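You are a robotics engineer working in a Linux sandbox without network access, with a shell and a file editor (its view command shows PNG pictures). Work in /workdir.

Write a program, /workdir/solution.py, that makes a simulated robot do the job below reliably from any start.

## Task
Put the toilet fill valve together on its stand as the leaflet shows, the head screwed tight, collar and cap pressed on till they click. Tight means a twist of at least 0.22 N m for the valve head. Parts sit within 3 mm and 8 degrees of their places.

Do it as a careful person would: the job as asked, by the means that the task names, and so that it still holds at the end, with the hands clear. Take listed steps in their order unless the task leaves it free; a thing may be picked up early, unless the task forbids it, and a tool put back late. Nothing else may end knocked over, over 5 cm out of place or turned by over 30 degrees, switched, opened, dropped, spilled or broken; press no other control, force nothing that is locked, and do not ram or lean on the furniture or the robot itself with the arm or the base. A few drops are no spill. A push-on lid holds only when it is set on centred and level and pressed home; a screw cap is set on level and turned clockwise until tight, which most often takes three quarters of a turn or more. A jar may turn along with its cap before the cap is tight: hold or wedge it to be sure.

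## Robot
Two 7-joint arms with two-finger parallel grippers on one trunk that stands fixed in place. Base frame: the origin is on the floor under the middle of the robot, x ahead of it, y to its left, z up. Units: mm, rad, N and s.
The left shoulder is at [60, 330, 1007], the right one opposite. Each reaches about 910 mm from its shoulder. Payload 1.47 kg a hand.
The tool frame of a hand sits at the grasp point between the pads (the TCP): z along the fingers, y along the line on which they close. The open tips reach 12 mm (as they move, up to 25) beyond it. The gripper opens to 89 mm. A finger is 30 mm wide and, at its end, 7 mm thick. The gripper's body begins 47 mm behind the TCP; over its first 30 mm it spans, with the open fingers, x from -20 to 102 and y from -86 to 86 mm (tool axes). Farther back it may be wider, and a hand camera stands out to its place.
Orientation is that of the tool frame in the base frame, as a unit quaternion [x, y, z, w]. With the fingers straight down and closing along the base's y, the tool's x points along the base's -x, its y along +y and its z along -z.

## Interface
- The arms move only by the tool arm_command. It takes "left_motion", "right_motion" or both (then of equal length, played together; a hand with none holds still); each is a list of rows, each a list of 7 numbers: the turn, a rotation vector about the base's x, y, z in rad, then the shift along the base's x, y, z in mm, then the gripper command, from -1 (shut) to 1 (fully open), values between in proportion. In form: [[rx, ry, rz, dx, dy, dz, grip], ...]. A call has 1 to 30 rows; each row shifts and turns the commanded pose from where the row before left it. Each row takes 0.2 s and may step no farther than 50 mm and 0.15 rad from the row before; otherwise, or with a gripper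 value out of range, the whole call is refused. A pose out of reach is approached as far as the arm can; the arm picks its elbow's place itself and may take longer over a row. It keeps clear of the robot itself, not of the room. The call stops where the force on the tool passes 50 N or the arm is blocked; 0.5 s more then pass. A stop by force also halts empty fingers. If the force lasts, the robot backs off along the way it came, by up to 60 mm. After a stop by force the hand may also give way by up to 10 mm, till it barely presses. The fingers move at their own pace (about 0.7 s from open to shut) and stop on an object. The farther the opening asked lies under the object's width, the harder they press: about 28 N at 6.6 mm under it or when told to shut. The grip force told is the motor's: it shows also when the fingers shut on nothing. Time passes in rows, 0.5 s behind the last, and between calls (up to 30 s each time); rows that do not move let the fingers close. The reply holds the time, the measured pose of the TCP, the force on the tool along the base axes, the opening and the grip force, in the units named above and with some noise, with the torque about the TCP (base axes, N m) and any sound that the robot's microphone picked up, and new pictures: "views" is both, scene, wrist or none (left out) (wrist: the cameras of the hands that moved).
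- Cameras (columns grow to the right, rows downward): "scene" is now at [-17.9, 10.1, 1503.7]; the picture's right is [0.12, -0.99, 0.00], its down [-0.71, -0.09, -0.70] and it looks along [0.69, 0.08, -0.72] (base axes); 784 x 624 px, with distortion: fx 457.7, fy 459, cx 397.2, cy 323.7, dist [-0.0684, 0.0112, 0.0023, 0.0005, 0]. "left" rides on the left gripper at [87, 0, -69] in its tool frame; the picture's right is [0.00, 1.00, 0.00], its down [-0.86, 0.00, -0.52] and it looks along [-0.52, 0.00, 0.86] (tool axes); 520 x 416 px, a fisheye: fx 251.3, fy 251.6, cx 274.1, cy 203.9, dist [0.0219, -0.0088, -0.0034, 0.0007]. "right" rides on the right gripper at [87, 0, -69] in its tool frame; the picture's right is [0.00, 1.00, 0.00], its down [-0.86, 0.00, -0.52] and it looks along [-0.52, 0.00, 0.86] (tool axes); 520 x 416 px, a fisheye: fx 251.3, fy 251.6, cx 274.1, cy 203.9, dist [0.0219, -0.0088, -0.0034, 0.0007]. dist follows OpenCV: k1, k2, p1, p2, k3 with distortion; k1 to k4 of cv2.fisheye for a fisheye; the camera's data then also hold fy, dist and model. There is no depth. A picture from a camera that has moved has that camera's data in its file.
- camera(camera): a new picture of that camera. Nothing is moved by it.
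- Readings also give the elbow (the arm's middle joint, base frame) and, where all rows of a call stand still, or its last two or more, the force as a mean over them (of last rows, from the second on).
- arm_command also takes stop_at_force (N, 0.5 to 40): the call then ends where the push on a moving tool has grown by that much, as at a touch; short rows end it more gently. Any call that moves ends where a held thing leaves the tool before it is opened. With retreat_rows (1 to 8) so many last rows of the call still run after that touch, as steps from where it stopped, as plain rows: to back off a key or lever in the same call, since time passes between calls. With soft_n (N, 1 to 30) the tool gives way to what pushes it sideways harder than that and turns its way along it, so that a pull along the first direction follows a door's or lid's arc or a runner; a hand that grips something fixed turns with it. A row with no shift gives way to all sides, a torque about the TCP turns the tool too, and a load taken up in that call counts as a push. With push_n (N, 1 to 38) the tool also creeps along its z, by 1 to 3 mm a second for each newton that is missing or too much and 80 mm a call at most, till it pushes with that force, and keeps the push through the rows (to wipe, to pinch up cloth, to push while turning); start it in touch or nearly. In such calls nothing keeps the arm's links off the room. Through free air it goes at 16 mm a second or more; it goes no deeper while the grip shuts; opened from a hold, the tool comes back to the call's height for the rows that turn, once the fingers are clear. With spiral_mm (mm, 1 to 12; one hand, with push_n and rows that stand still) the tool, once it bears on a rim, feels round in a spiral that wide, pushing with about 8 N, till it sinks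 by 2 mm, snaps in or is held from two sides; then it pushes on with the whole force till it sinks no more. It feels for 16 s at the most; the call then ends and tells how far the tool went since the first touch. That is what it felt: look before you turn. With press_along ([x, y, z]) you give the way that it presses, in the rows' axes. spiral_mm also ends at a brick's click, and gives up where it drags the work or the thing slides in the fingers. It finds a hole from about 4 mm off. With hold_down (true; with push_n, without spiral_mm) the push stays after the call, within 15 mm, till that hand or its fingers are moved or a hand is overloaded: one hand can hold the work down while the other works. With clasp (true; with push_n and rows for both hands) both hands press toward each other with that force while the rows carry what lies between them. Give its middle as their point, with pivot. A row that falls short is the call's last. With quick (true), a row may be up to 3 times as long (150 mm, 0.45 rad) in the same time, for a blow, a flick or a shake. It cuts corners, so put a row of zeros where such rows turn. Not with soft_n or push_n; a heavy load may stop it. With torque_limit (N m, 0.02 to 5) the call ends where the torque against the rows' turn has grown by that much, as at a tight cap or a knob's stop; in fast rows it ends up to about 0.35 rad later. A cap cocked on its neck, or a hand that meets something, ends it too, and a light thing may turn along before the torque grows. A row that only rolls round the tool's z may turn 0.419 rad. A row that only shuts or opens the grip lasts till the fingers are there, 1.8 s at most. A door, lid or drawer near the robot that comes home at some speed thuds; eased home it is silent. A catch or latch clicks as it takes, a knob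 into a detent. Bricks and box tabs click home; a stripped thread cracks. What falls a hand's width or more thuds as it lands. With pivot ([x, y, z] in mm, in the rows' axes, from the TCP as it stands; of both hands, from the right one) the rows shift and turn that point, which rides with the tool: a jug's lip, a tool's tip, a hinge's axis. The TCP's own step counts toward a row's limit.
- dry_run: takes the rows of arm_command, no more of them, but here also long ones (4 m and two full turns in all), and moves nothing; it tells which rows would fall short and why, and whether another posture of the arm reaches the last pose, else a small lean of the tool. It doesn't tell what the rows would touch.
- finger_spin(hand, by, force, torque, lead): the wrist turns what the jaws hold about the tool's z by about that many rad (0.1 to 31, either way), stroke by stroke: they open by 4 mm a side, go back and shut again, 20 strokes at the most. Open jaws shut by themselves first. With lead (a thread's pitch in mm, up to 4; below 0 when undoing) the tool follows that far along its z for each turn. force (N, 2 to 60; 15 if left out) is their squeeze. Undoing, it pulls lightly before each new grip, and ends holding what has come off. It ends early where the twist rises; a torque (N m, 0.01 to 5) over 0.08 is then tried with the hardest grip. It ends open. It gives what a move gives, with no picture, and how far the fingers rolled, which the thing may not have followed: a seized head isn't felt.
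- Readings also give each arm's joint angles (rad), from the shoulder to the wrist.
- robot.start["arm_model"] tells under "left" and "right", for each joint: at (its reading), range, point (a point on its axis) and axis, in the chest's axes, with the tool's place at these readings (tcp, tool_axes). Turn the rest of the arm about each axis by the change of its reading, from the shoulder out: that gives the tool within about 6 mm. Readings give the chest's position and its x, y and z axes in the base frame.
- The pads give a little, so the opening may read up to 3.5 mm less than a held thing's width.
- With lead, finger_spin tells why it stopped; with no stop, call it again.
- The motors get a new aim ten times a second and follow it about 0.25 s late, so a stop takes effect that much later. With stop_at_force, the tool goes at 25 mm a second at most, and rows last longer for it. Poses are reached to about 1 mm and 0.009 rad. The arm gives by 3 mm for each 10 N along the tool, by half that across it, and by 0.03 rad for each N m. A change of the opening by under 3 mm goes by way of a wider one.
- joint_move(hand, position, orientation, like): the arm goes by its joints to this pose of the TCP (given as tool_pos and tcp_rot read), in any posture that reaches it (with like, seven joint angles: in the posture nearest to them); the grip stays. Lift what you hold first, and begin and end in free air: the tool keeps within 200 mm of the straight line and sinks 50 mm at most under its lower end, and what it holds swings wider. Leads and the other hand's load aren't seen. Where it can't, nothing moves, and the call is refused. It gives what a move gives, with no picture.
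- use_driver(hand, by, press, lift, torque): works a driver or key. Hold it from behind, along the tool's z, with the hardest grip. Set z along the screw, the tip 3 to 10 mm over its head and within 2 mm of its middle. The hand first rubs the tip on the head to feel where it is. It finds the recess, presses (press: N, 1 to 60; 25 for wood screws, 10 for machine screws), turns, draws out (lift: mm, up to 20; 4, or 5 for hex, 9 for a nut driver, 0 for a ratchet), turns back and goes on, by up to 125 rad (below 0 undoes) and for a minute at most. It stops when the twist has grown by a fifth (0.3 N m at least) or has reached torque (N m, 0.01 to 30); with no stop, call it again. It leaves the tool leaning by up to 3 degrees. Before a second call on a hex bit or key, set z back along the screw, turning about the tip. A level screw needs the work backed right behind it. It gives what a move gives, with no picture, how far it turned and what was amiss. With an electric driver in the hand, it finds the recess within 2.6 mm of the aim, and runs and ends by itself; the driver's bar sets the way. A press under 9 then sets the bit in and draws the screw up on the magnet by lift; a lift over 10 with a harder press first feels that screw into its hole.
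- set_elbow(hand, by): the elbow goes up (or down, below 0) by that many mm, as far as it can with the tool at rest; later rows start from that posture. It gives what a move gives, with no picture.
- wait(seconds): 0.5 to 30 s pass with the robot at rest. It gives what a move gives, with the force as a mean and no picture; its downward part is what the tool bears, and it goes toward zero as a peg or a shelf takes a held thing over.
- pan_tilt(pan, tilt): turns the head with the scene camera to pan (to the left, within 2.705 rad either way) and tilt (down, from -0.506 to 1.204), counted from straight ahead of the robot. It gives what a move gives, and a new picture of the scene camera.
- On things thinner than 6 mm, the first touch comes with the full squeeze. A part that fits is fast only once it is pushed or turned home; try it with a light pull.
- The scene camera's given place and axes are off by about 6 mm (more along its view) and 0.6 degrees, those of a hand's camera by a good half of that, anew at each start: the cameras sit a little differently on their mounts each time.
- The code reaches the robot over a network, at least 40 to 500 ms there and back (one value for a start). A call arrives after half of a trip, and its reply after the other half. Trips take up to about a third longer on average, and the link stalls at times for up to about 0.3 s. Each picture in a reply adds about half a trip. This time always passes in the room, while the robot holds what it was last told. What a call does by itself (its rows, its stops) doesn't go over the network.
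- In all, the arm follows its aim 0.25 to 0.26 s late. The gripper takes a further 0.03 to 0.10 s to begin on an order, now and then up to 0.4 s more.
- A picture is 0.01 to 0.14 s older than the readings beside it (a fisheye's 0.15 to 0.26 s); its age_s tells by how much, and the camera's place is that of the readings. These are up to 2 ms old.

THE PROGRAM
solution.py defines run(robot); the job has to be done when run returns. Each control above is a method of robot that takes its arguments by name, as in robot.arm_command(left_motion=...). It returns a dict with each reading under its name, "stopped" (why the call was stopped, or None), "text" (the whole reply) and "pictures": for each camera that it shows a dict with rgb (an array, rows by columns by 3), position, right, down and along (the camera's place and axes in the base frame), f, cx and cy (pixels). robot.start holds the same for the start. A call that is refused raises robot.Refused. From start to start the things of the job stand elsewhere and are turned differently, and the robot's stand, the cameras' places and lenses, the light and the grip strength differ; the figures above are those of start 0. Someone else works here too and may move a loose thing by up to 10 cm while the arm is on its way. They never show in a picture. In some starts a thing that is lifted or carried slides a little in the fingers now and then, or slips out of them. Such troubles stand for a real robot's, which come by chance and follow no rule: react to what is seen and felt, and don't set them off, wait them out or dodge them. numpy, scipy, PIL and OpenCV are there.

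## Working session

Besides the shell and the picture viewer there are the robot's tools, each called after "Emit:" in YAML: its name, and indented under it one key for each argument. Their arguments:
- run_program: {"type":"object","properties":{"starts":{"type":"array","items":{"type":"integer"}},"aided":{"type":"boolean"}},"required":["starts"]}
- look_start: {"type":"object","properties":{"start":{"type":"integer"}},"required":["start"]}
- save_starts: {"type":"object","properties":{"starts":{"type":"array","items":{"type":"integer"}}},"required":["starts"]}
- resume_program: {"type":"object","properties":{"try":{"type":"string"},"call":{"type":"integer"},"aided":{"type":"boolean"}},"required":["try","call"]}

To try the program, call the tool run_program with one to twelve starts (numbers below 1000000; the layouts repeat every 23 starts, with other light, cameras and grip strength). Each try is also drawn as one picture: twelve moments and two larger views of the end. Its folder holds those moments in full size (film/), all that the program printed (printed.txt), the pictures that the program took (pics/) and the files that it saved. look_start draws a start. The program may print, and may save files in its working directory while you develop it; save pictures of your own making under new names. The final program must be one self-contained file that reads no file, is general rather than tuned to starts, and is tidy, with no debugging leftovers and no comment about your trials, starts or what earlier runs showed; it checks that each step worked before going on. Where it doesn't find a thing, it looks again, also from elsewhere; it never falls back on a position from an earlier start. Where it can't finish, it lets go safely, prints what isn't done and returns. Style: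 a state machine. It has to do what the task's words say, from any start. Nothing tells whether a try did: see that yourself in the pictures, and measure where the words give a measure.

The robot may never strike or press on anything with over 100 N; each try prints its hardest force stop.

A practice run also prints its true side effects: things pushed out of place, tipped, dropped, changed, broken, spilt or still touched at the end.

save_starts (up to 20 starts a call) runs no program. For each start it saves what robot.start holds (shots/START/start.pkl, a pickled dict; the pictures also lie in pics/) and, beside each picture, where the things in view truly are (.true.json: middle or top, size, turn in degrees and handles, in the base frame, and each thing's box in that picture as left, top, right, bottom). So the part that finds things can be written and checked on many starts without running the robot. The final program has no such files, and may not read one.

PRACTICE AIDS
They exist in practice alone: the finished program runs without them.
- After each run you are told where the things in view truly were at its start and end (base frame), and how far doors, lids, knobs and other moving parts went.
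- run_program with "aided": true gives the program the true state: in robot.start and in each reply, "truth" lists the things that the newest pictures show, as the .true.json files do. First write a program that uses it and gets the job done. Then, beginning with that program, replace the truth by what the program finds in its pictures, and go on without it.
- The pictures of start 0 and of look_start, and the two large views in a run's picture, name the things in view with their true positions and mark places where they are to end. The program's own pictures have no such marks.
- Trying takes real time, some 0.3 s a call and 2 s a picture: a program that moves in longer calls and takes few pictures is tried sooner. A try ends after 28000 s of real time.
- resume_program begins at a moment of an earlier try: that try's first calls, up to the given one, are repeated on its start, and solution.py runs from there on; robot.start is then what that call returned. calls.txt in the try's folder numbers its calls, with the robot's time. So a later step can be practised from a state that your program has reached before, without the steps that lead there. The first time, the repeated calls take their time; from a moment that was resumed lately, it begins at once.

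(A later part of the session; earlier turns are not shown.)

Emit:
run_program:
  starts: [3,6,14,1]
  aided: true

```text
start 3: the program ran to its end; ended at 863 s after 475 calls; force stops 0; side effects: none; picture: runs/026_start3/film.png
truly, at the start (base frame, mm): valve stand middle [708.0, -30.0, 822.0], turned -95.0 degrees; cone washer middle [650.0, 237.0, 747.0], turned -116.0 degrees; float cup middle [656.0, 120.0, 765.0], turned 4.0 degrees; inlet filter middle [726.0, 113.0, 755.0], turned 4.0 degrees; valve seal middle [574.0, -297.0, 749.0], turned -77.0 degrees; lock collar middle [601.0, -47.0, 748.0], turned -86.0 degrees; valve head middle [602.0, -204.0, 757.0], turned -138.0 degrees; valve cap middle [755.0, -189.0, 754.0], turned 174.0 degrees; filter holder middle [595.0, -115.0, 748.0], turned -90.0 degrees
truly, at the end (base frame, mm): valve stand middle [718.0, -31.0, 822.0], turned -108.0 degrees; cone washer middle [719.0, -32.0, 767.0], turned -149.0 degrees; float cup middle [719.0, -31.0, 816.0], turned -19.0 degrees; lock collar middle [718.0, -31.0, 783.0], turned -71.0 degrees; valve head middle [718.0, -31.0, 909.0], turned -177.0 degrees; valve cap middle [718.0, -31.0, 930.0], turned -173.0 degrees
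.65, 10.37] Tz=0.01 w=47.6  
    #457 837 r a d=[-0.9 -0.6 -2.4] r=0.00 p=[712.8, -34.0, 945.2] F=[-2.1, 0.3, 12.3] Tz=-0.05 w=47.6 heard: snap  
    #458 839 r a d=[0. 0. 0.] r=0.00 p=[712.9, -34.0, 945.2] F=[-1.92, -0.4, 12.25] Tz=-0.06 w=47.6  
== release [valve cap] call 458 t=839 real=794 cpu=32
    #459 840 r a d=[0. 0. 0.] r=0.00 p=[712.9, -34.0, 945.2] F=[-1.54, -0.42, 12.53] Tz=-0.02 w=47.6  
    #460 841 r a d=[-0.5 -0.1  7. ] r=0.00 p=[712.9, -33.9, 945.2] F=[3.8, 0.3, 3.7] Tz=-0.03 w=47.6  
    #461 843 r a d=[0. 0. 0.] r=0.00 p=[712.9, -34.0, 945.2] F=[2.81, 0.96, 4.92] Tz=0.01 w=47.6  
    #462 844 r a d=[1.  0.3 4.4] r=0.00 p=[712.9, -33.9, 945.3] F=[2.8, 2.2, 1.4] Tz=-0.07 w=47.6  
    #463 845 r a d=[0. 0. 0.] r=0.00 p=[712.9, -34.0, 945.3] F=[2.64, 1.48, 1.15] Tz=-0.08 w=47.6  
    #464 846 r a d=[0.9 0.5 1. ] r=0.00 p=[713.0, -33.9, 945.3] F=[-0.2, -0.4, 2.3] Tz=-0.04 w=47.6  
    #465 847 r a d=[0. 0. 0.] r=0.00 p=[713.0, -33.9, 945.3] F=[0.09, -0.14, 2.57] Tz=0.01 w=47.6  
    #466 848 r a d=[ 0.  -0.   2.3] r=0.00 p=[713.0, -33.9, 945.3] F=[1.4, 0.1, -1.3] Tz=-0.02 w=47.6  
    #467 850 r a d=[0. 0. 0.] r=0.00 p=[713.0, -33.9, 945.3] F=[0.39, -0.06, -4.55] Tz=0.01 w=47.6  
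    #468 851 r a d=[ 0.1 -0.  -4.1] r=0.00 p=[713.0, -33.9, 945.3] F=[-0.6, -0.9, -1.7] Tz=-0.02 w=47.6  
    #469 852 r a d=[0. 0. 0.] r=0.00 p=[713.0, -33.9, 945.3] F=[-1.23, -0.68, 1.41] Tz=-0.01 w=47.6  
    #470 854 r a d=[0. 0. 0.] r=0.00 p=[712.7, -33.6, 943.2] F=[-0.21, -0.22, 0.71] Tz=0.01 w=61.7  
    #471 855 r a d=[ 0.   0.  42.7] r=0.00 p=[713.0, -34.3, 985.1] F=[0.1, -0.5, 0.5] Tz=0.03 w=61.7  
    #472 857 r a d=[-90.1 -43.2 -10. ] r=0.00 p=[623.9, -77.1, 976.3] F=[0.7, 0.3, 0.2] Tz=0.01 w=61.7  
== inspect [valve cap] call 472 t=857 real=821 cpu=32
    #473 858 r a d=[0. 0. 0.] r=0.00 p=[623.9, -77.1, 976.4] F=[-0.01, -0.05, -0.24] Tz=0.01 w=61.7 wrist  
   height_on_stand valve cap 175.562514643446 stand err=[ 7.3 -0.2 -1.5] tilt=0 true={'name': 'valve cap', 'centre': [718.0, -31.0, 930.0], 'size': [48.0, 48.0, 28.0], 'yaw': -173.0, 'tilt': 0, 'foot_top_z': [916.0, 944.0]}
== next_part [valve cap] call 473 t=858 real=822 cpu=32
== finish [] call 473 t=858 real=822 cpu=32
    #474 860 r a d=[ 0.   0.  32.2] r=0.00 p=[622.9, -77.0, 1008.0] F=[-1.0, -0.1, 0.3] Tz=0.03 w=61.7  
    #475 863 r j d=[0 0 0] r=0.00 p=[478.9, -304.9, 1148.5] F=[-0.7, 0.1, -0.4] Tz=0.01 w=61.7  [0.061, -0.166, 0.0, 1.698, -0.002, 1.606, 0.002]
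The fill valve is put together.

start 6: the program ran to its end; ended at 105 s after 71 calls; force stops 0; side effects: none; picture: runs/026_start6/film.png
truly, at the start (base frame, mm): valve stand middle [699.0, -78.0, 822.0], turned -171.0 degrees; cone washer middle [834.0, -61.0, 747.0], turned -150.0 degrees; float cup middle [685.0, 187.0, 765.0], turned -147.0 degrees; inlet filter middle [565.0, 86.0, 755.0], turned -29.0 degrees; valve seal middle [588.0, -78.0, 749.0], turned -31.0 degrees; lock collar middle [570.0, 252.0, 748.0], turned 160.0 degrees; valve head middle [552.0, -244.0, 757.0], turned 69.0 degrees; valve cap middle [737.0, -359.0, 754.0], turned 72.0 degrees; filter holder middle [595.0, -165.0, 748.0], turned -90.0 degrees
truly, at the end (base frame, mm): valve stand middle [699.0, -78.0, 822.0], turned -171.0 degrees; cone washer middle [834.0, -61.0, 747.0], turned -150.0 degrees; float cup middle [685.0, 187.0, 765.0], turned -147.0 degrees; inlet filter middle [565.0, 86.0, 755.0], turned -29.0 degrees; valve seal middle [588.0, -78.0, 749.0], turned -31.0 degrees; lock collar middle [570.0, 252.0, 748.0], turned 160.0 degrees; valve head middle [552.0, -244.0, 757.0], turned 69.0 degrees; valve cap middle [737.0, -359.0, 754.0], turned 72.0 degrees; filter holder middle [595.0, -165.0, 748.0], turned -90.0 degrees
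 -0.27] Tz=0.01 w=88.6  
Setback: no free way for the left arm.
== recover [cone washer] call 58 t=87 real=95 cpu=36
    #59 89 l a d=[0. 0. 0.] r=0.00 p=[475.0, 264.4, 1150.2] F=[-0.14, 0.02, 0.22] Tz=0.01 w=88.6  
== choose [cone washer] call 59 t=89 real=96 cpu=36
== search [cone washer] call 59 t=89 real=96 cpu=36
   observe stand:2.0/4 holder:2.0/4 washer:2.0/5 collar:2.0/304 cup:2.0/36 filter:2.0/3 head:2.0/4 seal:2.0/3 cap:2.0/6
    #61 91 l a d=[0. 0. 0.] r=0.00 p=[475.0, 264.4, 1150.2] F=[0.08, -0.01, -0.17] Tz=0.01 w=88.6  
Setback: no free way for the left arm.
== recover [cone washer] call 61 t=91 real=100 cpu=37
    #62 93 l a d=[0. 0. 0.] r=0.00 p=[475.0, 264.4, 1150.2] F=[0.12, -0.1, -0.14] Tz=0.01 w=88.6  
== choose [cone washer] call 62 t=93 real=101 cpu=37
== search [cone washer] call 62 t=93 real=101 cpu=37
   observe stand:2.0/4 holder:2.0/4 washer:2.0/5 collar:2.0/304 cup:2.0/36 filter:2.0/3 head:2.0/4 seal:2.0/3 cap:2.0/6
    #64 96 l a d=[0. 0. 0.] r=0.00 p=[475.0, 264.3, 1150.2] F=[-0.09, -0.14, 0.07] Tz=-0.02 w=88.6  
Setback: no free way for the left arm.
== recover [cone washer] call 64 t=96 real=105 cpu=39
    #65 97 l a d=[0. 0. 0.] r=0.00 p=[475.0, 264.4, 1150.2] F=[-0.16, 0.24, 0.16] Tz=0.01 w=88.6  
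== choose [cone washer] call 65 t=97 real=106 cpu=39
== search [cone washer] call 65 t=97 real=106 cpu=39
   observe stand:2.0/4 holder:2.0/4 washer:2.0/5 collar:2.0/304 cup:2.0/36 filter:2.0/3 head:2.0/4 seal:2.0/3 cap:2.0/6
    #67 100 l a d=[0. 0. 0.] r=0.00 p=[475.0, 264.4, 1150.2] F=[-0.02, -0.26, 0.16] Tz=0.01 w=88.6  
Setback: no free way for the left arm.
== recover [cone washer] call 67 t=100 real=110 cpu=40
    #68 101 l a d=[0. 0. 0.] r=0.00 p=[475.0, 264.3, 1150.2] F=[-0.27, -0.21, -0.34] Tz=-0.02 w=88.6  
== choose [cone washer] call 68 t=101 real=111 cpu=40
== search [cone washer] call 68 t=101 real=111 cpu=40
   observe stand:2.0/4 holder:2.0/4 washer:2.0/5 collar:2.0/304 cup:2.0/36 filter:2.0/3 head:2.0/4 seal:2.0/3 cap:2.0/6
    #70 104 l a d=[0. 0. 0.] r=0.00 p=[475.0, 264.3, 1150.2] F=[0.11, 0.16, -0.22] Tz=-0.01 w=88.6  
Setback: no free way for the left arm.
== recover [cone washer] call 70 t=104 real=115 cpu=42
    #71 105 l a d=[0. 0. 0.] r=0.00 p=[475.0, 264.4, 1150.2] F=[-0.1, 0.08, 0.02] Tz=0.0 w=88.6  
== choose [cone washer] call 71 t=105 real=116 cpu=42
== search [cone washer] call 71 t=105 real=116 cpu=42
Not done: cone washer, lock collar, float cup, inlet filter, valve head, valve seal, valve cap.

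start 14: the program ran to its end; ended at 499 s after 249 calls; force stops 0; side effects: none; picture: runs/026_start14/film.png
truly, at the start (base frame, mm): valve stand middle [561.0, -445.0, 822.0], turned 127.0 degrees; cone washer middle [615.0, -344.0, 747.0], turned 117.0 degrees; float cup middle [613.0, -167.0, 765.0], turned -7.0 degrees; inlet filter middle [693.0, -304.0, 755.0], turned 144.0 degrees; valve seal middle [410.0, -661.0, 749.0], turned 5.0 degrees; lock collar middle [695.0, -216.0, 748.0], turned 160.0 degrees; valve head middle [370.0, -562.0, 757.0], turned 76.0 degrees; valve cap middle [258.0, -596.0, 754.0], turned 118.0 degrees; filter holder middle [410.0, -431.0, 748.0], turned -135.0 degrees
truly, at the end (base frame, mm): valve stand middle [504.0, -401.0, 822.0], turned 122.0 degrees; cone washer middle [504.0, -400.0, 767.0], turned 108.0 degrees; float cup middle [503.0, -400.0, 816.0], turned -29.0 degrees; inlet filter middle [504.0, -401.0, 899.0], turned 139.0 degrees; valve seal middle [410.0, -661.0, 749.0], turned 5.0 degrees; lock collar middle [504.0, -401.0, 783.0], turned 97.0 degrees; valve head middle [504.0, -401.0, 915.0], turned 104.0 degrees; valve cap middle [258.0, -596.0, 754.0], turned 118.0 degrees; filter holder middle [410.0, -431.0, 748.0], turned -135.0 degrees
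pu=37
    #240 483 r a d=[0. 0. 0.] r=0.00 p=[432.3, -389.5, 976.2] F=[-0.11, 0.08, 0.15] Tz=-0.02 w=61.1  
== review [valve head] call 240 t=483 real=436 cpu=37
Setback: no free way for the right arm.
== recover [valve head] call 240 t=483 real=437 cpu=38
    #241 484 r a d=[0. 0. 0.] r=0.00 p=[432.3, -389.5, 976.2] F=[0.02, 0.17, -0.05] Tz=-0.03 w=61.1  
== review [valve head] call 241 t=484 real=437 cpu=38
Setback: no free way for the right arm.
== recover [valve head] call 241 t=484 real=438 cpu=38
    #242 486 r a d=[0. 0. 0.] r=0.00 p=[432.3, -389.6, 976.2] F=[0.26, 0.19, 0.08] Tz=0.02 w=61.1  
== review [valve head] call 242 t=486 real=438 cpu=38
Setback: no free way for the right arm.
== recover [valve head] call 242 t=486 real=439 cpu=38
    #243 488 r a d=[0. 0. 0.] r=0.00 p=[432.3, -389.5, 976.2] F=[0.19, 0.0, 0.09] Tz=0.03 w=61.1  
== review [valve head] call 243 t=488 real=439 cpu=38
Setback: no free way for the right arm.
== recover [valve head] call 243 t=488 real=440 cpu=39
    #244 490 r a d=[0. 0. 0.] r=0.00 p=[432.3, -389.5, 976.2] F=[0.08, 0.01, 0.05] Tz=-0.02 w=61.1  
== review [valve head] call 244 t=490 real=440 cpu=39
Setback: no free way for the right arm.
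== recover [valve head] call 244 t=490 real=441 cpu=39
    #245 492 r a d=[0. 0. 0.] r=0.00 p=[432.3, -389.5, 976.2] F=[0.13, -0.11, -0.04] Tz=-0.02 w=61.1  
== review [valve head] call 245 t=492 real=442 cpu=39
Setback: no free way for the right arm.
== recover [valve head] call 245 t=492 real=442 cpu=39
    #246 493 r a d=[0. 0. 0.] r=0.00 p=[432.3, -389.5, 976.2] F=[-0.02, -0.15, -0.15] Tz=0.04 w=61.1  
== review [valve head] call 246 t=493 real=443 cpu=39
Setback: no free way for the right arm.
== recover [valve head] call 246 t=493 real=443 cpu=40
    #247 495 r a d=[0. 0. 0.] r=0.00 p=[432.3, -389.5, 976.2] F=[-0.07, 0.22, -0.03] Tz=0.01 w=61.1  
== review [valve head] call 247 t=495 real=444 cpu=40
Setback: no free way for the right arm.
== recover [valve head] call 247 t=495 real=444 cpu=40
    #248 497 r a d=[0. 0. 0.] r=0.00 p=[432.3, -389.5, 976.2] F=[0.07, 0.2, 0.07] Tz=-0.02 w=61.1  
== review [valve head] call 248 t=497 real=445 cpu=40
Setback: no free way for the right arm.
== recover [valve head] call 248 t=497 real=445 cpu=40
    #249 499 r a d=[0. 0. 0.] r=0.00 p=[432.3, -389.6, 976.2] F=[-0.06, 0.27, -0.16] Tz=0.02 w=61.1  
== review [valve head] call 249 t=499 real=446 cpu=40
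Setback: no free way for the right arm.
Not done: valve head, valve seal, valve cap.

start 1: the program ran to its end; ended at 1269 s after 749 calls; force stops 0; side effects: none; picture: runs/026_start1/film.png
truly, at the start (base frame, mm): valve stand middle [724.0, -128.0, 822.0], turned 124.0 degrees; cone washer middle [600.0, 75.0, 747.0], turned 0.0 degrees; float cup middle [709.0, 205.0, 765.0], turned 38.0 degrees; inlet filter middle [596.0, 12.0, 755.0], turned -98.0 degrees; valve seal middle [652.0, -313.0, 749.0], turned -4.0 degrees; lock collar middle [599.0, 214.0, 748.0], turned 60.0 degrees; valve head middle [767.0, -282.0, 757.0], turned -157.0 degrees; valve cap middle [570.0, -273.0, 754.0], turned -115.0 degrees; filter holder middle [595.0, -165.0, 748.0], turned -90.0 degrees
truly, at the end (base frame, mm): valve stand middle [722.0, -128.0, 822.0], turned 120.0 degrees; cone washer middle [722.0, -128.0, 767.0], turned -14.0 degrees; float cup middle [722.0, -128.0, 816.0], turned 9.0 degrees; inlet filter middle [722.0, -128.0, 899.0], turned -106.0 degrees; valve seal middle [723.0, -128.0, 928.0], turned 12.0 degrees; valve head middle [722.0, -128.0, 909.0], turned -176.0 degrees; valve cap middle [722.0, -128.0, 930.0], turned -104.0 degrees; filter holder middle [595.0, -165.0, 748.0], turned -90.0 degrees
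1 w=47.8  
    #731 1243 r a d=[0. 0. 0.] r=0.00 p=[712.0, -131.2, 947.3] F=[-3.02, -1.25, 12.71] Tz=-0.01 w=47.8  
== release [valve cap] call 731 t=1243 real=1515 cpu=61
    #732 1244 r a d=[0. 0. 0.] r=0.00 p=[712.0, -131.2, 947.3] F=[-2.9, -1.42, 12.47] Tz=0.0 w=47.8  
    #733 1246 r a d=[-1.  -0.5  7. ] r=0.00 p=[712.1, -131.3, 947.3] F=[3.0, 1.7, 5.7] Tz=-0.05 w=47.8  
    #734 1247 r a d=[0. 0. 0.] r=0.00 p=[712.1, -131.3, 947.3] F=[2.57, 0.72, 5.39] Tz=-0.04 w=47.8  
    #735 1248 r a d=[0.9 0.3 4.9] r=0.00 p=[712.1, -131.2, 947.4] F=[4.9, 0.8, 0.3] Tz=-0.01 w=47.8  
    #736 1249 r a d=[0. 0. 0.] r=0.00 p=[712.1, -131.2, 947.4] F=[4.49, 1.11, 0.04] Tz=0.0 w=47.8  
    #737 1250 r a d=[1.6 0.4 0. ] r=0.00 p=[712.2, -131.2, 947.4] F=[0.1, -1.0, 1.0] Tz=-0.03 w=47.8  
    #738 1252 r a d=[0. 0. 0.] r=0.00 p=[712.2, -131.2, 947.5] F=[0.43, 0.09, 2.74] Tz=-0.06 w=47.8  
    #739 1253 r a d=[0.2 0.  2.5] r=0.00 p=[712.3, -131.2, 947.5] F=[0.1, 1.1, -2.0] Tz=-0.05 w=47.8  
    #740 1254 r a d=[0. 0. 0.] r=0.00 p=[712.3, -131.2, 947.5] F=[-0.18, 0.19, -4.71] Tz=-0.02 w=47.8  
    #741 1255 r a d=[-0.1  0.1 -4.2] r=0.00 p=[712.3, -131.2, 947.5] F=[-1.9, -0.4, -1.3] Tz=-0.06 w=47.8  
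    #742 1257 r a d=[0. 0. 0.] r=0.00 p=[712.3, -131.2, 947.5] F=[-2.56, -0.44, -2.07] Tz=-0.01 w=47.8  
    #743 1258 r a d=[-0.9 -0.2 -1.9] r=0.00 p=[712.2, -131.2, 947.5] F=[-0.7, -0.1, 2.6] Tz=-0.02 w=47.8  
    #744 1259 r a d=[0. 0. 0.] r=0.00 p=[711.1, -131.3, 943.0] F=[0.1, -0.06, 0.75] Tz=0.01 w=62.3  
    #745 1261 r a d=[ 0.   0.  43.1] r=0.00 p=[710.9, -131.7, 986.7] F=[0.1, 1.0, 0.2] Tz=0.0 w=62.3  
    #746 1262 r a d=[-94.6 -29.2 -10. ] r=0.00 p=[616.1, -160.4, 976.4] F=[-0.5, 0.2, 0.7] Tz=-0.05 w=62.3  
== inspect [valve cap] call 746 t=1262 real=1559 cpu=61
    #747 1264 r a d=[0. 0. 0.] r=0.00 p=[616.8, -160.3, 976.8] F=[0.01, -0.2, 0.1] Tz=0.02 w=62.3 wrist  
   height_on_stand valve cap 177.35423316057177 stand err=[ 0.6 -0.2 -0.4] tilt=0 true={'name': 'valve cap', 'centre': [722.0, -128.0, 930.0], 'size': [48.0, 48.0, 28.0], 'yaw': -104.0, 'tilt': 0, 'foot_top_z': [916.0, 944.0]}
== next_part [valve cap] call 747 t=1264 real=1561 cpu=61
== finish [] call 747 t=1264 real=1561 cpu=61
    #748 1266 r a d=[ 0.   0.  32.2] r=0.00 p=[616.9, -160.6, 1008.3] F=[0.3, 0.2, 0.3] Tz=0.0 w=62.3  
    #749 1269 r j d=[0 0 0] r=0.00 p=[479.3, -318.7, 1149.7] F=[-0.6, 0.2, 0.3] Tz=0.0 w=62.3  [0.028, -0.162, 0.0, 1.693, 0.0, 1.611, -0.002]
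The fill valve is put together.
```

```bash
cd /workdir; cat > brief.sh <<'E'
# brief.sh RUN [width]: states and notes, no moves
d=$(ls -d /workdir/runs/$1* | tail -1); f=$d/log.txt; [ -f $f ] || f=$d/printed.txt
grep -v '^    #' $f | sed 's/ real=.*//; s/true={.name.: .[a-z ]*., .centre.: /true=/; s/, .size.*tilt.:/ tilt/; s/, .foot_top_z.*//' | cut -c1-${2:-150}
E
cat > calls.sh <<'E'
# calls.sh RUN from to: all lines between two calls
d=$(ls -d /workdir/runs/$1* | tail -1); f=$d/log.txt; [ -f $f ] || f=$d/printed.txt
awk -v a=$2 -v b=$3 '/^    #/{n=substr($1,2)+0} n>=a&&n<=b' $f | sed 's/STOP stopped in row/STOP/; s/(.* hand): the force on the tool changed.*//; s/ r=0.00//; s/ r=-0.00//; s/ real=.*//; s/true={.name.: .[a-z ]*., .centre.: /true=/; s/, .size.*tilt.:/ tilt/; s/, .foot_top_z.*//; s/  */ /g' | cut -c1-${4:-150}
E
sh brief.sh 026_start3 | grep -v "^== \(grasp\|choose\|next_part\|lower\|release\|approach\|inspect\|screw\)" | grep -v plan
```

```text
== begin [cone washer] call 0 t=0
   observe stand:0.5/19 holder:0.5/15 washer:0.4/21 collar:0.5/15 cup:0.5/22 filter:0.5/20 head:0.4/16 seal:0.6/15 cap:0.5/22
== search [cone washer] call 2 t=9
   observe stand:0.9/19 holder:1.1/15 washer:0.8/21 collar:1.0/15 cup:1.1/22 filter:1.1/20 head:0.8/16 seal:1.2/15 cap:1.0/22
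   observe stand*:0.6/4 holder*:2.0/1 washer*:0.8/4 collar*:0.9/1 cup*:0.9/1 filter*:0.9/2 head*:1.4/3 seal:1.2/15 cap:1.0/22
   observe stand*:1.2/3 holder*:2.0/4 washer:0.8/4 collar*:1.7/3 cup*:1.5/6 filter*:1.7/7 head*:2.0/1 seal*:2.0/2 cap*:1.2/5
   locate shift=[ 1.83 -2.25  0.  ] support=0.52 err=[3.1 0.1 0.5] tilt=0
   locate shift=[-0.5  -0.81  0.  ] support=0.55 err=[0.8 1.5 0.5] tilt=0
   locate shift=[ 1.07 -3.07  0.  ] support=0.55 err=[ 2.3 -0.8  0.5] tilt=0
   locate shift=[-1.74  0.85  0.  ] support=0.68 err=[-0.5  3.2  0.5] tilt=0
   locate shift=[-4.77 -1.07  0.  ] support=0.66 err=[-3.5  1.2  0.5] tilt=0
   locate shift=[-4.15  0.85  0.  ] support=0.57 err=[-2.9  3.2  0.5] tilt=0
   calibrate 6 views mount=[ 0.34 -0.44 -0.17  0.59 -2.91  8.11] foot=[708.   -30.64 738.04] misfit=0.31 err=[-0.  -0.6 -1.5] tilt=0
Setback: no free way for the right arm.
== recover [cone washer] call 22 t=56
   observe stand*:2.0/2 holder*:2.0/1 washer*:1.6/0 collar*:2.0/2 cup:1.5/6 filter*:2.0/1 head:2.0/1 seal:2.0/2 cap:1.2/5
   observe washer*:2.0/0
== offer [cone washer] call 34 t=83
   fit_held shift=[ 0.08 -0.92  0.56] lean=0.3 support=0.47 err=[-0.3 -0.3 -1.2] tilt=1
   locate shift=[-0.47  0.97  0.  ] support=0.93 err=[ 0.2 -1.4 -1.5] tilt=0
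== insert [cone washer] call 37 t=90
      [truth] moved cone washer [621.0, 16.0, 932.0] -> [708.0, -31.0, 767.0] tilt 0
   height_on_stand cone washer 21.54893088814133 stand err=[ 0.1 -0.3 -1.5] tilt=0 true=[708.0, -31.0, 767.0] tilt 0
   observe stand*:1.9/1 holder*:2.0/1 collar*:2.0/0 cup:1.5/6 filter:2.0/1 head*:2.0/1 seal*:2.0/1 cap*:2.0/2
   observe stand*:2.0/1 holder*:2.0/1 collar*:2.0/0 cup:1.5/6 filter:2.0/1 head*:2.0/2 seal*:2.0/1 cap*:2.0/3
   observe collar*:2.0/1
== offer [lock collar] call 67 t=151
   fit_held shift=[-0.15 -0.91  0.63] lean=0.3 support=0.57 err=[-0.2 -0.6 -1.8] tilt=0
   locate shift=[-0.43 -0.61  0.  ] support=0.89 err=[ 0.4 -0.4 -1.5] tilt=0
== insert [lock collar] call 70 t=157
== press [lock collar] call 76 t=172
      [truth] moved lock collar [622.0, 17.0, 933.0] -> [708.0, -31.0, 783.0] tilt 0
   height_on_stand lock collar 34.89144750149731 stand err=[ 0.4 -0.3 -1.5] tilt=0 true=[708.0, -31.0, 783.0] tilt 0
   observe stand*:2.0/1 holder*:2.0/2 cup*:2.0/1 filter*:2.0/1 head*:2.0/3 seal*:2.0/2 cap:2.0/3
   observe cup*:2.0/1
== offer [float cup] call 106 t=222
   fit_held shift=[ 0.03 -0.79  0.94] lean=0.3 support=0.90 err=[ 0.  -0.7 -1.1] tilt=0
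   locate shift=[-0.02  0.47  0.  ] support=0.87 err=[ 0.3 -0.1 -1.5] tilt=0
== insert [float cup] call 110 t=230
   height_on_stand float cup 49.80311714091418 stand err=[ 0.4  0.  -1.5] tilt=0 true=[709.0, -30.0, 816.0] tilt 0
   observe stand*:1.8/0 holder*:2.0/9 filter*:2.0/1 head*:2.0/3 seal:2.0/2 cap*:2.0/4
   observe filter*:2.0/1
== offer [inlet filter] call 134 t=279
   fit_held shift=[-0.   -1.   -0.04] lean=0.2 support=0.71 err=[ 0.1 -1.1 -2.5] tilt=1
   locate shift=[-0.01 -0.12  0.  ] support=0.75 err=[ 0.4 -0.1 -1.5] tilt=0
== insert [inlet filter] call 138 t=287
   height_on_stand inlet filter 146.2331413473541 stand err=[ 0.1  0.2 -1.5] tilt=0 true=[708.0, -31.0, 899.0] tilt 0
   observe stand:1.5/0 holder*:2.0/3 head*:2.0/1 seal*:2.0/0 cap*:2.0/1
   observe head*:2.0/1
== offer [valve head] call 161 t=332
   fit_held shift=[-0.51 -0.52  0.51] lean=0.2 support=0.69 err=[-0.5 -0.6 -1.2] tilt=1
   locate shift=[ 0.51 -0.41  0.  ] support=0.65 err=[ 0.6 -0.2 -1.5] tilt=0
== insert [valve head] call 165 t=340
   height_on_stand valve head 158.59150196579478 stand err=[ 0.5  0.1 -1.5] tilt=0 true=[708.0, -31.0, 915.0] tilt 0
== grip_head [valve head] call 177 t=359
   stroke left tilt=0.45 sweep=1.0
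   height_on_stand valve head 158.69125428680363 stand err=[ 0.  -0.5 -1.5] tilt=0 true=[708.0, -31.0, 915.0] tilt 0
   height_on_stand valve head 150.11392812527455 stand err=[ 0.8 -0.6 -1.5] tilt=0 true=[709.0, -30.0, 914.0] tilt 0
   height_on_stand valve head 158.09239532949545 stand err=[ 0.6 -0.9 -1.5] tilt=0 true=[708.0, -30.0, 914.0] tilt 0
   height_on_stand valve head 157.10218519591 stand err=[-0.5 -1.  -1.5] tilt=0 true=[710.0, -30.0, 913.0] tilt 0
   height_on_stand valve head 156.80488735089133 stand err=[-0.1 -0.8 -1.5] tilt=0 true=[711.0, -30.0, 912.0] tilt 0
   height_on_stand valve head 155.95448409456878 stand err=[-0.4 -0.4 -1.5] tilt=0 true=[713.0, -30.0, 912.0] tilt 0
   height_on_stand valve head 155.17860594016636 stand err=[ 0.6 -0.4 -1.5] tilt=0 true=[713.0, -30.0, 911.0] tilt 0
   height_on_stand valve head 154.34295829364888 stand err=[ 0.1 -1.3 -1.5] tilt=0 true=[715.0, -29.0, 910.0] tilt 0
   height_on_stand valve head 154.4105676654484 stand err=[ 0.5 -1.2 -1.5] tilt=0 true=[715.0, -29.0, 910.0] tilt 0
   height_on_stand valve head 153.4139631121031 stand err=[-0.4 -0.5 -1.5] tilt=0 true=[717.0, -30.0, 909.0] tilt 0
   observe stand*:2.0/6 holder*:2.0/7 seal*:2.0/7 cap*:2.0/7
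   observe seal*:2.0/6
== offer [valve seal] call 412 t=758
   fit_held shift=[ 1.29 -2.47 -0.07] lean=0.4 support=0.81 err=[ 6.4 -0.4 -2.4] tilt=2
   locate shift=[0.39 1.48 0.  ] support=0.76 err=[ 6.3 -0.7 -1.5] tilt=0
   fit_held shift=[ 1.34 -2.63 -0.08] lean=0.4 support=0.88 err=[ 6.5 -0.5 -2.4] tilt=2
   locate shift=[-0.08 -0.15  0.  ] support=0.74 err=[ 6.2 -0.8 -1.5] tilt=0
== insert [valve seal] call 417 t=766
   height_on_stand valve seal 178.27733163455002 stand err=[ 6.2 -0.5 -1.5] tilt=0 true=[717.0, -32.0, 928.0] tilt 0
   observe stand:1.5/6 holder:2.0/7 cap*:2.0/7
   observe cap*:2.0/7
== offer [valve cap] call 442 t=811
   fit_held shift=[ 1.66 -3.04 -0.21] lean=0.4 support=0.84 err=[ 6.1 -0.9 -2.8] tilt=0
   locate shift=[-0.09 -0.13  0.  ] support=0.73 err=[ 6.1 -0.6 -1.5] tilt=0
== insert [valve cap] call 446 t=820
== press [valve cap] call 450 t=829
   height_on_stand valve cap 175.562514643446 stand err=[ 7.3 -0.2 -1.5] tilt=0 true=[718.0, -31.0, 930.0] tilt 0
== finish [] call 473 t=858
The fill valve is put together.
```

```bash
cd /workdir; sh brief.sh 026_start1/ 2>/dev/null | head -0; sed -i 's#runs/$1\*#runs/$1#' brief.sh calls.sh; sh brief.sh 026_start1 130 | grep -v "^== \(grasp\|choose\|next_part\|lower\|release\|approach\|inspect\|insert\|press\)" | grep -v "plan\|observe"
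```

```text
== begin [cone washer] call 0 t=0
== search [cone washer] call 2 t=9
Setback: no free way for the left arm.
== recover [cone washer] call 4 t=12
== search [cone washer] call 5 t=14
Setback: no free way for the left arm.
== recover [cone washer] call 7 t=17
== search [cone washer] call 8 t=19
Setback: no free way for the left arm.
== recover [cone washer] call 10 t=22
== search [cone washer] call 11 t=24
Setback: no free way for the left arm.
== recover [cone washer] call 13 t=27
== search [cone washer] call 14 t=28
Setback: no free way for the left arm.
== recover [cone washer] call 16 t=32
== search [cone washer] call 17 t=33
Setback: no free way for the left arm.
== recover [cone washer] call 19 t=36
== search [cone washer] call 20 t=38
Setback: no free way for the left arm.
== recover [cone washer] call 22 t=41
== search [cone washer] call 23 t=43
Setback: no free way for the left arm.
== recover [cone washer] call 25 t=46
== search [cone washer] call 26 t=48
Setback: no free way for the left arm.
== recover [cone washer] call 28 t=51
== search [cone washer] call 29 t=52
Setback: no free way for the left arm.
== recover [cone washer] call 31 t=56
== search [cone washer] call 32 t=57
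Setback: no free way for the left arm.
== recover [cone washer] call 34 t=60
== search [cone washer] call 35 t=62
Setback: no free way for the left arm.
== recover [cone washer] call 37 t=65
== search [cone washer] call 38 t=67
Setback: no free way for the left arm.
== recover [cone washer] call 40 t=70
== search [cone washer] call 41 t=72
   locate shift=[-0.62  0.05  0.  ] support=0.83 err=[ 0.3 -2.5  0.5] tilt=0
   locate shift=[-3.24 -0.04  0.  ] support=0.71 err=[-2.4 -2.6  0.5] tilt=0
   locate shift=[-3.2   1.61  0.  ] support=0.66 err=[-2.3 -0.9  0.5] tilt=0
   calibrate 3 views mount=[ 0.22 -0.1   0.   -1.56  0.11  4.46] foot=[ 722.57 -127.74  739.28] misfit=0.20 err=[-1.4  0.3 -0.2] t
   locate shift=[-0.4  -0.44  0.  ] support=0.79 err=[ 3.6  1.1 -0.2] tilt=0
   locate shift=[-3.08  1.71  0.  ] support=0.75 err=[ 0.9  3.2 -0.2] tilt=0
   locate shift=[-0.44 -3.71  0.  ] support=0.75 err=[ 3.5 -2.2 -0.2] tilt=0
   locate shift=[-0.61 -1.98  0.  ] support=0.88 err=[ 3.3 -0.5 -0.2] tilt=0
   locate shift=[-1.46 -0.4   0.  ] support=0.85 err=[ 2.5  1.1 -0.2] tilt=0
   calibrate 5 views mount=[ 0.52 -0.02  0.1   0.62  1.78  1.22] foot=[ 723.58 -128.62  739.09] misfit=0.17 err=[-0.4 -0.6 -0.4] t
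== offer [cone washer] call 83 t=164
   fit_held shift=[ 0.28 -0.74  0.53] lean=0.1 support=0.55 err=[-1.1  0.5  0.1] tilt=0
   locate shift=[-0.5   0.76  0.  ] support=0.95 err=[-1.2  0.1 -0.4] tilt=0
      [truth] moved cone washer [642.0, -73.0, 932.0] -> [723.0, -128.0, 767.0] tilt 0
   height_on_stand cone washer 19.381414758333623 stand err=[ 0.9 -1.2 -0.4] tilt=0 true=[723.0, -128.0, 767.0] tilt 0
== offer [lock collar] call 110 t=224
   fit_held shift=[-0.42 -0.42  0.57] lean=0.3 support=0.61 err=[-0.5 -0.3 -0.1] tilt=0
   locate shift=[-1.39  3.67  0.  ] support=0.92 err=[-1.2  0.  -0.4] tilt=0
   fit_held shift=[-0.38 -0.43  0.59] lean=0.3 support=0.63 err=[-0.5 -0.3 -0.2] tilt=0
   locate shift=[ 0.06 -0.02  0.  ] support=0.93 err=[-1.2  0.  -0.4] tilt=0
      [truth] moved lock collar [642.0, -74.0, 932.0] -> [723.0, -128.0, 783.0] tilt 0
   height_on_stand lock collar 34.614367348931815 stand err=[-0.5  0.2 -0.4] tilt=0 true=[723.0, -128.0, 783.0] tilt 0
== offer [float cup] call 147 t=292
   fit_held shift=[-0.11 -0.72  1.14] lean=0.5 support=0.95 err=[-0.9 -0.2 -0.3] tilt=0
   locate shift=[0.26 2.94 0.  ] support=0.93 err=[-0.2  0.2 -0.4] tilt=0
   fit_held shift=[-0.16 -0.78  1.15] lean=0.5 support=0.95 err=[-0.9 -0.3 -0.3] tilt=0
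   locate shift=[ 0.02 -0.12  0.  ] support=0.94 err=[-0.2  0.1 -0.4] tilt=0
   height_on_stand float cup 49.829963262607386 stand err=[-0.3  0.1 -0.4] tilt=0 true=[724.0, -128.0, 816.0] tilt 0
== offer [inlet filter] call 176 t=351
   fit_held shift=[ 0.1  -0.92  0.05] lean=0.2 support=0.75 err=[-1.3 -0.5 -0.9] tilt=1
   locate shift=[-0.47  0.5   0.  ] support=0.85 err=[-0.6  0.4 -0.4] tilt=0
   height_on_stand inlet filter 146.08128261338337 stand err=[-0.4  0.6 -0.4] tilt=0 true=[723.0, -128.0, 899.0] tilt 0
== offer [valve head] call 203 t=407
   fit_held shift=[-0.09 -0.41 -0.11] lean=0.2 support=0.76 err=[-0.3 -1.  -0.3] tilt=0
   locate shift=[ 1.09 -0.8   0.  ] support=0.77 err=[ 0.7 -0.2 -0.4] tilt=0
   fit_held shift=[-0.07 -0.42 -0.07] lean=0.2 support=0.76 err=[-0.3 -1.  -1.3] tilt=0
   locate shift=[-0.   -0.03  0.  ] support=0.77 err=[ 0.7 -0.2 -0.4] tilt=0
   height_on_stand valve head 158.08373963242195 stand err=[ 0.7 -0.4 -0.4] tilt=0 true=[723.0, -128.0, 915.0] tilt 0
== grip_head [valve head] call 217 t=433
   stroke right tilt=0.15 sweep=1.5
== screw [valve head] call 222 t=445
   height_on_stand valve head 158.05354915317847 stand err=[ 0.2 -0.3 -0.4] tilt=0 true=[723.0, -128.0, 915.0] tilt 0
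== screw [valve head] call 237 t=478
   height_on_stand valve head 157.20488178306215 stand err=[ 0.4 -0.5 -0.4] tilt=0 true=[723.0, -128.0, 914.0] tilt 0
== screw [valve head] call 258 t=518
   height_on_stand valve head 156.28168089159217 stand err=[ 0.1 -0.4 -0.4] tilt=0 true=[723.0, -128.0, 913.0] tilt 0
== screw [valve head] call 277 t=556
   height_on_stand valve head 154.526808944973 stand err=[-0.2 -0.5 -0.4] tilt=0 true=[723.0, -128.0, 912.0] tilt 0
== screw [valve head] call 298 t=599
   height_on_stand valve head 154.5519325014428 stand err=[-0.5 -0.6 -0.4] tilt=0 true=[723.0, -128.0, 911.0] tilt 0
== screw [valve head] call 321 t=640
   height_on_stand valve head 153.50675980768924 stand err=[-0.7 -0.8 -0.4] tilt=0 true=[723.0, -128.0, 910.0] tilt 0
== screw [valve head] call 342 t=679
   height_on_stand valve head 152.75589925528067 stand err=[ 0.4 -0.8 -0.4] tilt=0 true=[722.0, -128.0, 909.0] tilt 0
== screw [valve head] call 381 t=735
   height_on_stand valve head 152.21559230553027 stand err=[ 0.2 -0.2 -0.4] tilt=0 true=[722.0, -129.0, 909.0] tilt 0
== screw [valve head] call 422 t=790
   height_on_stand valve head 152.10333479613442 stand err=[-0.5 -0.9 -0.4] tilt=0 true=[722.0, -128.0, 909.0] tilt 0
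== screw [valve head] call 461 t=840
   height_on_stand valve head 152.28686531845065 stand err=[-0.1 -0.6 -0.4] tilt=0 true=[722.0, -128.0, 909.0] tilt 0
== screw [valve head] call 496 t=889
   height_on_stand valve head 152.1929087004235 stand err=[ 0.2 -0.8 -0.4] tilt=0 true=[722.0, -128.0, 909.0] tilt 0
== screw [valve head] call 534 t=941
   height_on_stand valve head 152.11902940094052 stand err=[-0.1 -0.7 -0.4] tilt=0 true=[722.0, -128.0, 909.0] tilt 0
== screw [valve head] call 570 t=990
   height_on_stand valve head 152.15417408385733 stand err=[ 0.1  0.1 -0.4] tilt=0 true=[722.0, -129.0, 909.0] tilt 0
== screw [valve head] call 605 t=1038
   height_on_stand valve head 152.16571144980873 stand err=[ 0.  -0.2 -0.4] tilt=0 true=[722.0, -129.0, 909.0] tilt 0
== screw [valve head] call 642 t=1088
   height_on_stand valve head 152.10594942345904 stand err=[-0.8 -0.7 -0.4] tilt=0 true=[723.0, -128.0, 909.0] tilt 0
== offer [valve seal] call 683 t=1156
   fit_held shift=[ 0.54 -1.05 -0.16] lean=0.2 support=1.00 err=[ 0.6 -1.3 -1.8] tilt=1
   locate shift=[-0.49  1.8   0.  ] support=0.86 err=[ 0.   1.8 -0.4] tilt=0
   fit_held shift=[ 0.5  -1.12 -0.15] lean=0.3 support=1.00 err=[ 0.2 -0.8 -1. ] tilt=1
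   locate shift=[ 1.08 -4.12  0.  ] support=0.84 err=[ 1.1 -2.4 -0.4] tilt=0
   fit_held shift=[ 0.4  -1.13 -0.14] lean=0.2 support=1.00 err=[-0.  -1.3 -2. ] tilt=1
   locate shift=[-0.24  0.6   0.  ] support=0.85 err=[ 0.9 -1.8 -0.4] tilt=0
   height_on_stand valve seal 180.8094494086679 stand err=[ 0.5 -0.5 -0.4] tilt=0 true=[723.0, -128.0, 928.0] tilt 0
== offer [valve cap] call 714 t=1214
   fit_held shift=[ 0.05 -0.79  0.61] lean=0.1 support=0.78 err=[ 0.3 -0.4  0.4] tilt=0
   locate shift=[-0.32 -0.78  0.  ] support=0.82 err=[ 0.9 -0.4 -0.4] tilt=0
   height_on_stand valve cap 177.35423316057177 stand err=[ 0.6 -0.2 -0.4] tilt=0 true=[722.0, -128.0, 930.0] tilt 0
== finish [] call 747 t=1264
The fill valve is put together.
```

```bash
cd /workdir; sh brief.sh 026_start14 130 | grep -v "^== \(grasp\|choose\|next_part\|lower\|release\|approach\|inspect\|insert\|press\)" | grep -v "observe" | head -75; sh brief.sh 026_start6 | head -8
```

```text
== begin [cone washer] call 0 t=0
== search [cone washer] call 2 t=8
      [truth] moved valve stand [561.0, -445.0, 822.0] -> [504.0, -401.0, 822.0] tilt 0
   locate shift=[ 3.71 -4.35  0.  ] support=0.65 err=[ 55.8 -44.7   0.5] tilt=0
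   locate shift=[-10.11   5.92   0.  ] support=0.11 err=[ 42.  -34.4   0.5] tilt=0
   locate shift=[-13.84  14.67   0.  ] support=0.09 err=[ 38.2 -25.6   0.5] tilt=0
   calibrate 3 views mount=[ 1.92 -0.68 -0.54 14.25  8.39 60.76] foot=[ 542.1  -451.96  694.85] misfit=5.99 err=[ 38.1 -51.  -44.6
   locate shift=[11.72  0.12  0.  ] support=0.43 err=[ 6.2 -0.4  0.5] tilt=0
   locate shift=[ 5.78 -3.98  0.  ] support=0.34 err=[ 0.3 -4.5  0.5] tilt=0
   locate shift=[2.29 0.23 0.  ] support=0.51 err=[-3.2 -0.3  0.5] tilt=0
   locate shift=[ 4.81 -3.07  0.  ] support=0.56 err=[-0.7 -3.6  0.5] tilt=0
   locate shift=[ 1.52 -1.51  0.  ] support=0.54 err=[-4.  -2.   0.5] tilt=0
   calibrate 5 views mount=[ 0.33  0.03 -0.15 -3.77 -2.35 11.47] foot=[ 505.46 -400.14  737.09] misfit=0.92 err=[ 1.5  0.9 -2.4] t
   plan cone washer left tilt=1.1 az=-0.88->-1.02 cost=1.3+0.5 spot=None
   REFUSED joint_move it found no way there; nothing moved
Setback: it found no way there; nothing moved.
== recover [cone washer] call 35 t=77
   plan cone washer left tilt=1.1 az=-0.88->-1.02 cost=1.3+0.5 spot=None
   plan cone washer left tilt=1.1 az=-0.88->-1.02 cost=1.8+0.5 spot=None
== offer [cone washer] call 50 t=111
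   fit_held shift=[-1.29 -0.39  0.27] lean=0.1 support=0.66 err=[ 1.2 -3.1 -3. ] tilt=1
   locate shift=[-1.43 -2.6   0.  ] support=0.81 err=[ 0.  -1.7 -2.4] tilt=0
   fit_held shift=[-1.3  -0.39  0.19] lean=0.1 support=0.67 err=[ 1.2 -4.1 -3.1] tilt=1
   locate shift=[-0.01  0.04  0.  ] support=0.82 err=[ 0.  -1.7 -2.4] tilt=0
      [truth] moved cone washer [451.0, -311.0, 931.0] -> [504.0, -400.0, 767.0] tilt 0
   height_on_stand cone washer 23.36809128491663 stand err=[ 0.2 -1.9 -2.4] tilt=0 true=[504.0, -400.0, 767.0] tilt 0
   plan lock collar right tilt=0.3 az=0.18->0.09 cost=0.8+0.8 spot=[ 578.99 -282.85  737.09]
   plan lock collar right tilt=0.3 az=0.18->-0.46 cost=0.8+1.8 spot=[ 658.99 -242.85  737.09]
== set_down [lock collar] call 81 t=177
   plan lock collar right tilt=1.1 az=0.27->-0.17 cost=3.4+0.0 spot=None
   plan lock collar right tilt=1.1 az=0.27->-0.17 cost=3.5+0.0 spot=None
== offer [lock collar] call 101 t=219
   fit_held shift=[0.98 0.37 0.39] lean=0.3 support=0.52 err=[ 0.9  0.8 -2.1] tilt=0
   locate shift=[6.78 2.99 0.  ] support=0.75 err=[ 1.1  0.9 -2.4] tilt=0
   fit_held shift=[0.77 0.3  0.65] lean=0.3 support=0.51 err=[ 0.6  0.8 -1.8] tilt=0
   locate shift=[0.08 0.18 0.  ] support=0.78 err=[ 1.2  1.1 -2.4] tilt=0
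      [truth] moved lock collar [459.0, -397.0, 932.0] -> [504.0, -401.0, 783.0] tilt 0
   height_on_stand lock collar 33.059853066664026 stand err=[ 0.9  1.1 -2.4] tilt=0 true=[504.0, -401.0, 783.0] tilt 0
   plan float cup right tilt=1.1 az=0.28->-0.16 cost=0.0+0.0 spot=None
   plan float cup right tilt=1.1 az=0.29->-0.16 cost=0.0+0.0 spot=None
== offer [float cup] call 129 t=278
   fit_held shift=[-0.49  1.17  1.14] lean=0.5 support=0.76 err=[ 0.6  0.3 -1.7] tilt=0
   locate shift=[-1.93 -0.2   0.  ] support=0.67 err=[-1.   0.9 -2.4] tilt=0
   fit_held shift=[-0.48  1.21  1.27] lean=0.5 support=0.75 err=[ 0.6  0.3 -1.6] tilt=0
   locate shift=[0.08 0.1  0.  ] support=0.67 err=[-0.9  1.  -2.4] tilt=0
   height_on_stand float cup 42.86707537068186 stand err=[ 0.6  1.1 -2.4] tilt=0 true=[503.0, -402.0, 816.0] tilt 0
== regrip [float cup] call 145 t=309
   height_on_stand float cup 50.46329566096861 stand err=[ 0.6  1.3 -2.4] tilt=0 true=[503.0, -400.0, 816.0] tilt 0
   plan inlet filter right tilt=1.1 az=-0.09->-0.16 cost=0.5+0.0 spot=None
   plan inlet filter right tilt=1.1 az=-0.09->-0.16 cost=0.5+0.0 spot=None
== offer [inlet filter] call 169 t=359
   fit_held shift=[ 0.55  0.87 -0.02] lean=0.2 support=0.80 err=[ 1.2  1.1 -3. ] tilt=0
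   locate shift=[-0.75 -0.4   0.  ] support=0.89 err=[-0.1  0.9 -2.4] tilt=0
   height_on_stand inlet filter 148.15444328270928 stand err=[-0.4  1.3 -2.4] tilt=0 true=[504.0, -401.0, 899.0] tilt 0
   plan valve head right tilt=0.85 az=-0.63->-0.16 cost=0.1+0.1 spot=None
   plan valve head right tilt=0.85 az=-0.64->-0.16 cost=0.1+0.1 spot=None
== offer [valve head] call 195 t=410
   fit_held shift=[0.9  0.95 1.34] lean=0.2 support=0.72 err=[ 0.4  1.  -1.2] tilt=0
   locate shift=[ 1.73 -0.44  0.  ] support=0.72 err=[ 1.4  0.8 -2.4] tilt=0
   fit_held shift=[0.93 0.96 1.28] lean=0.2 support=0.68 err=[ 0.4  1.  -1.3] tilt=0
   locate shift=[-0.12  0.01  0.  ] support=0.71 err=[ 1.2  0.8 -2.4] tilt=0
   height_on_stand valve head 161.1665537517559 stand err=[ 0.   1.4 -2.4] tilt=0 true=[504.0, -401.0, 915.0] tilt 0
== regrip [valve head] call 217 t=442
Setback: no free way for the right arm.
== recover [valve head] call 217 t=442
== review [valve head] call 219 t=446
Setback: no free way for the right arm.
== recover [valve head] call 219 t=446
== review [valve head] call 220 t=447
Setback: no free way for the right arm.
== recover [valve head] call 220 t=447
== review [valve head] call 221 t=449
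Setback: no free way for the right arm.
== recover [valve head] call 221 t=449
== review [valve head] call 222 t=451
== begin [cone washer] call 0 t=0
   observe stand:0.4/4 holder:0.5/4 washer:0.3/5 collar:0.4/3 cup:0.4/36 filter:0.6/3 head:0.4/4 seal:0.6/3 cap:-
== search [cone washer] call 2 t=9
   observe stand:0.7/4 holder:1.1/4 washer:0.6/5 collar:0.9/3 cup:1.0/36 filter:1.1/3 head:0.8/4 seal:1.2/3 cap:0.5/6
Setback: no free way for the left arm.
== recover [cone washer] call 4 t=12
== choose [cone washer] call 5 t=13
== search [cone washer] call 5 t=13
```

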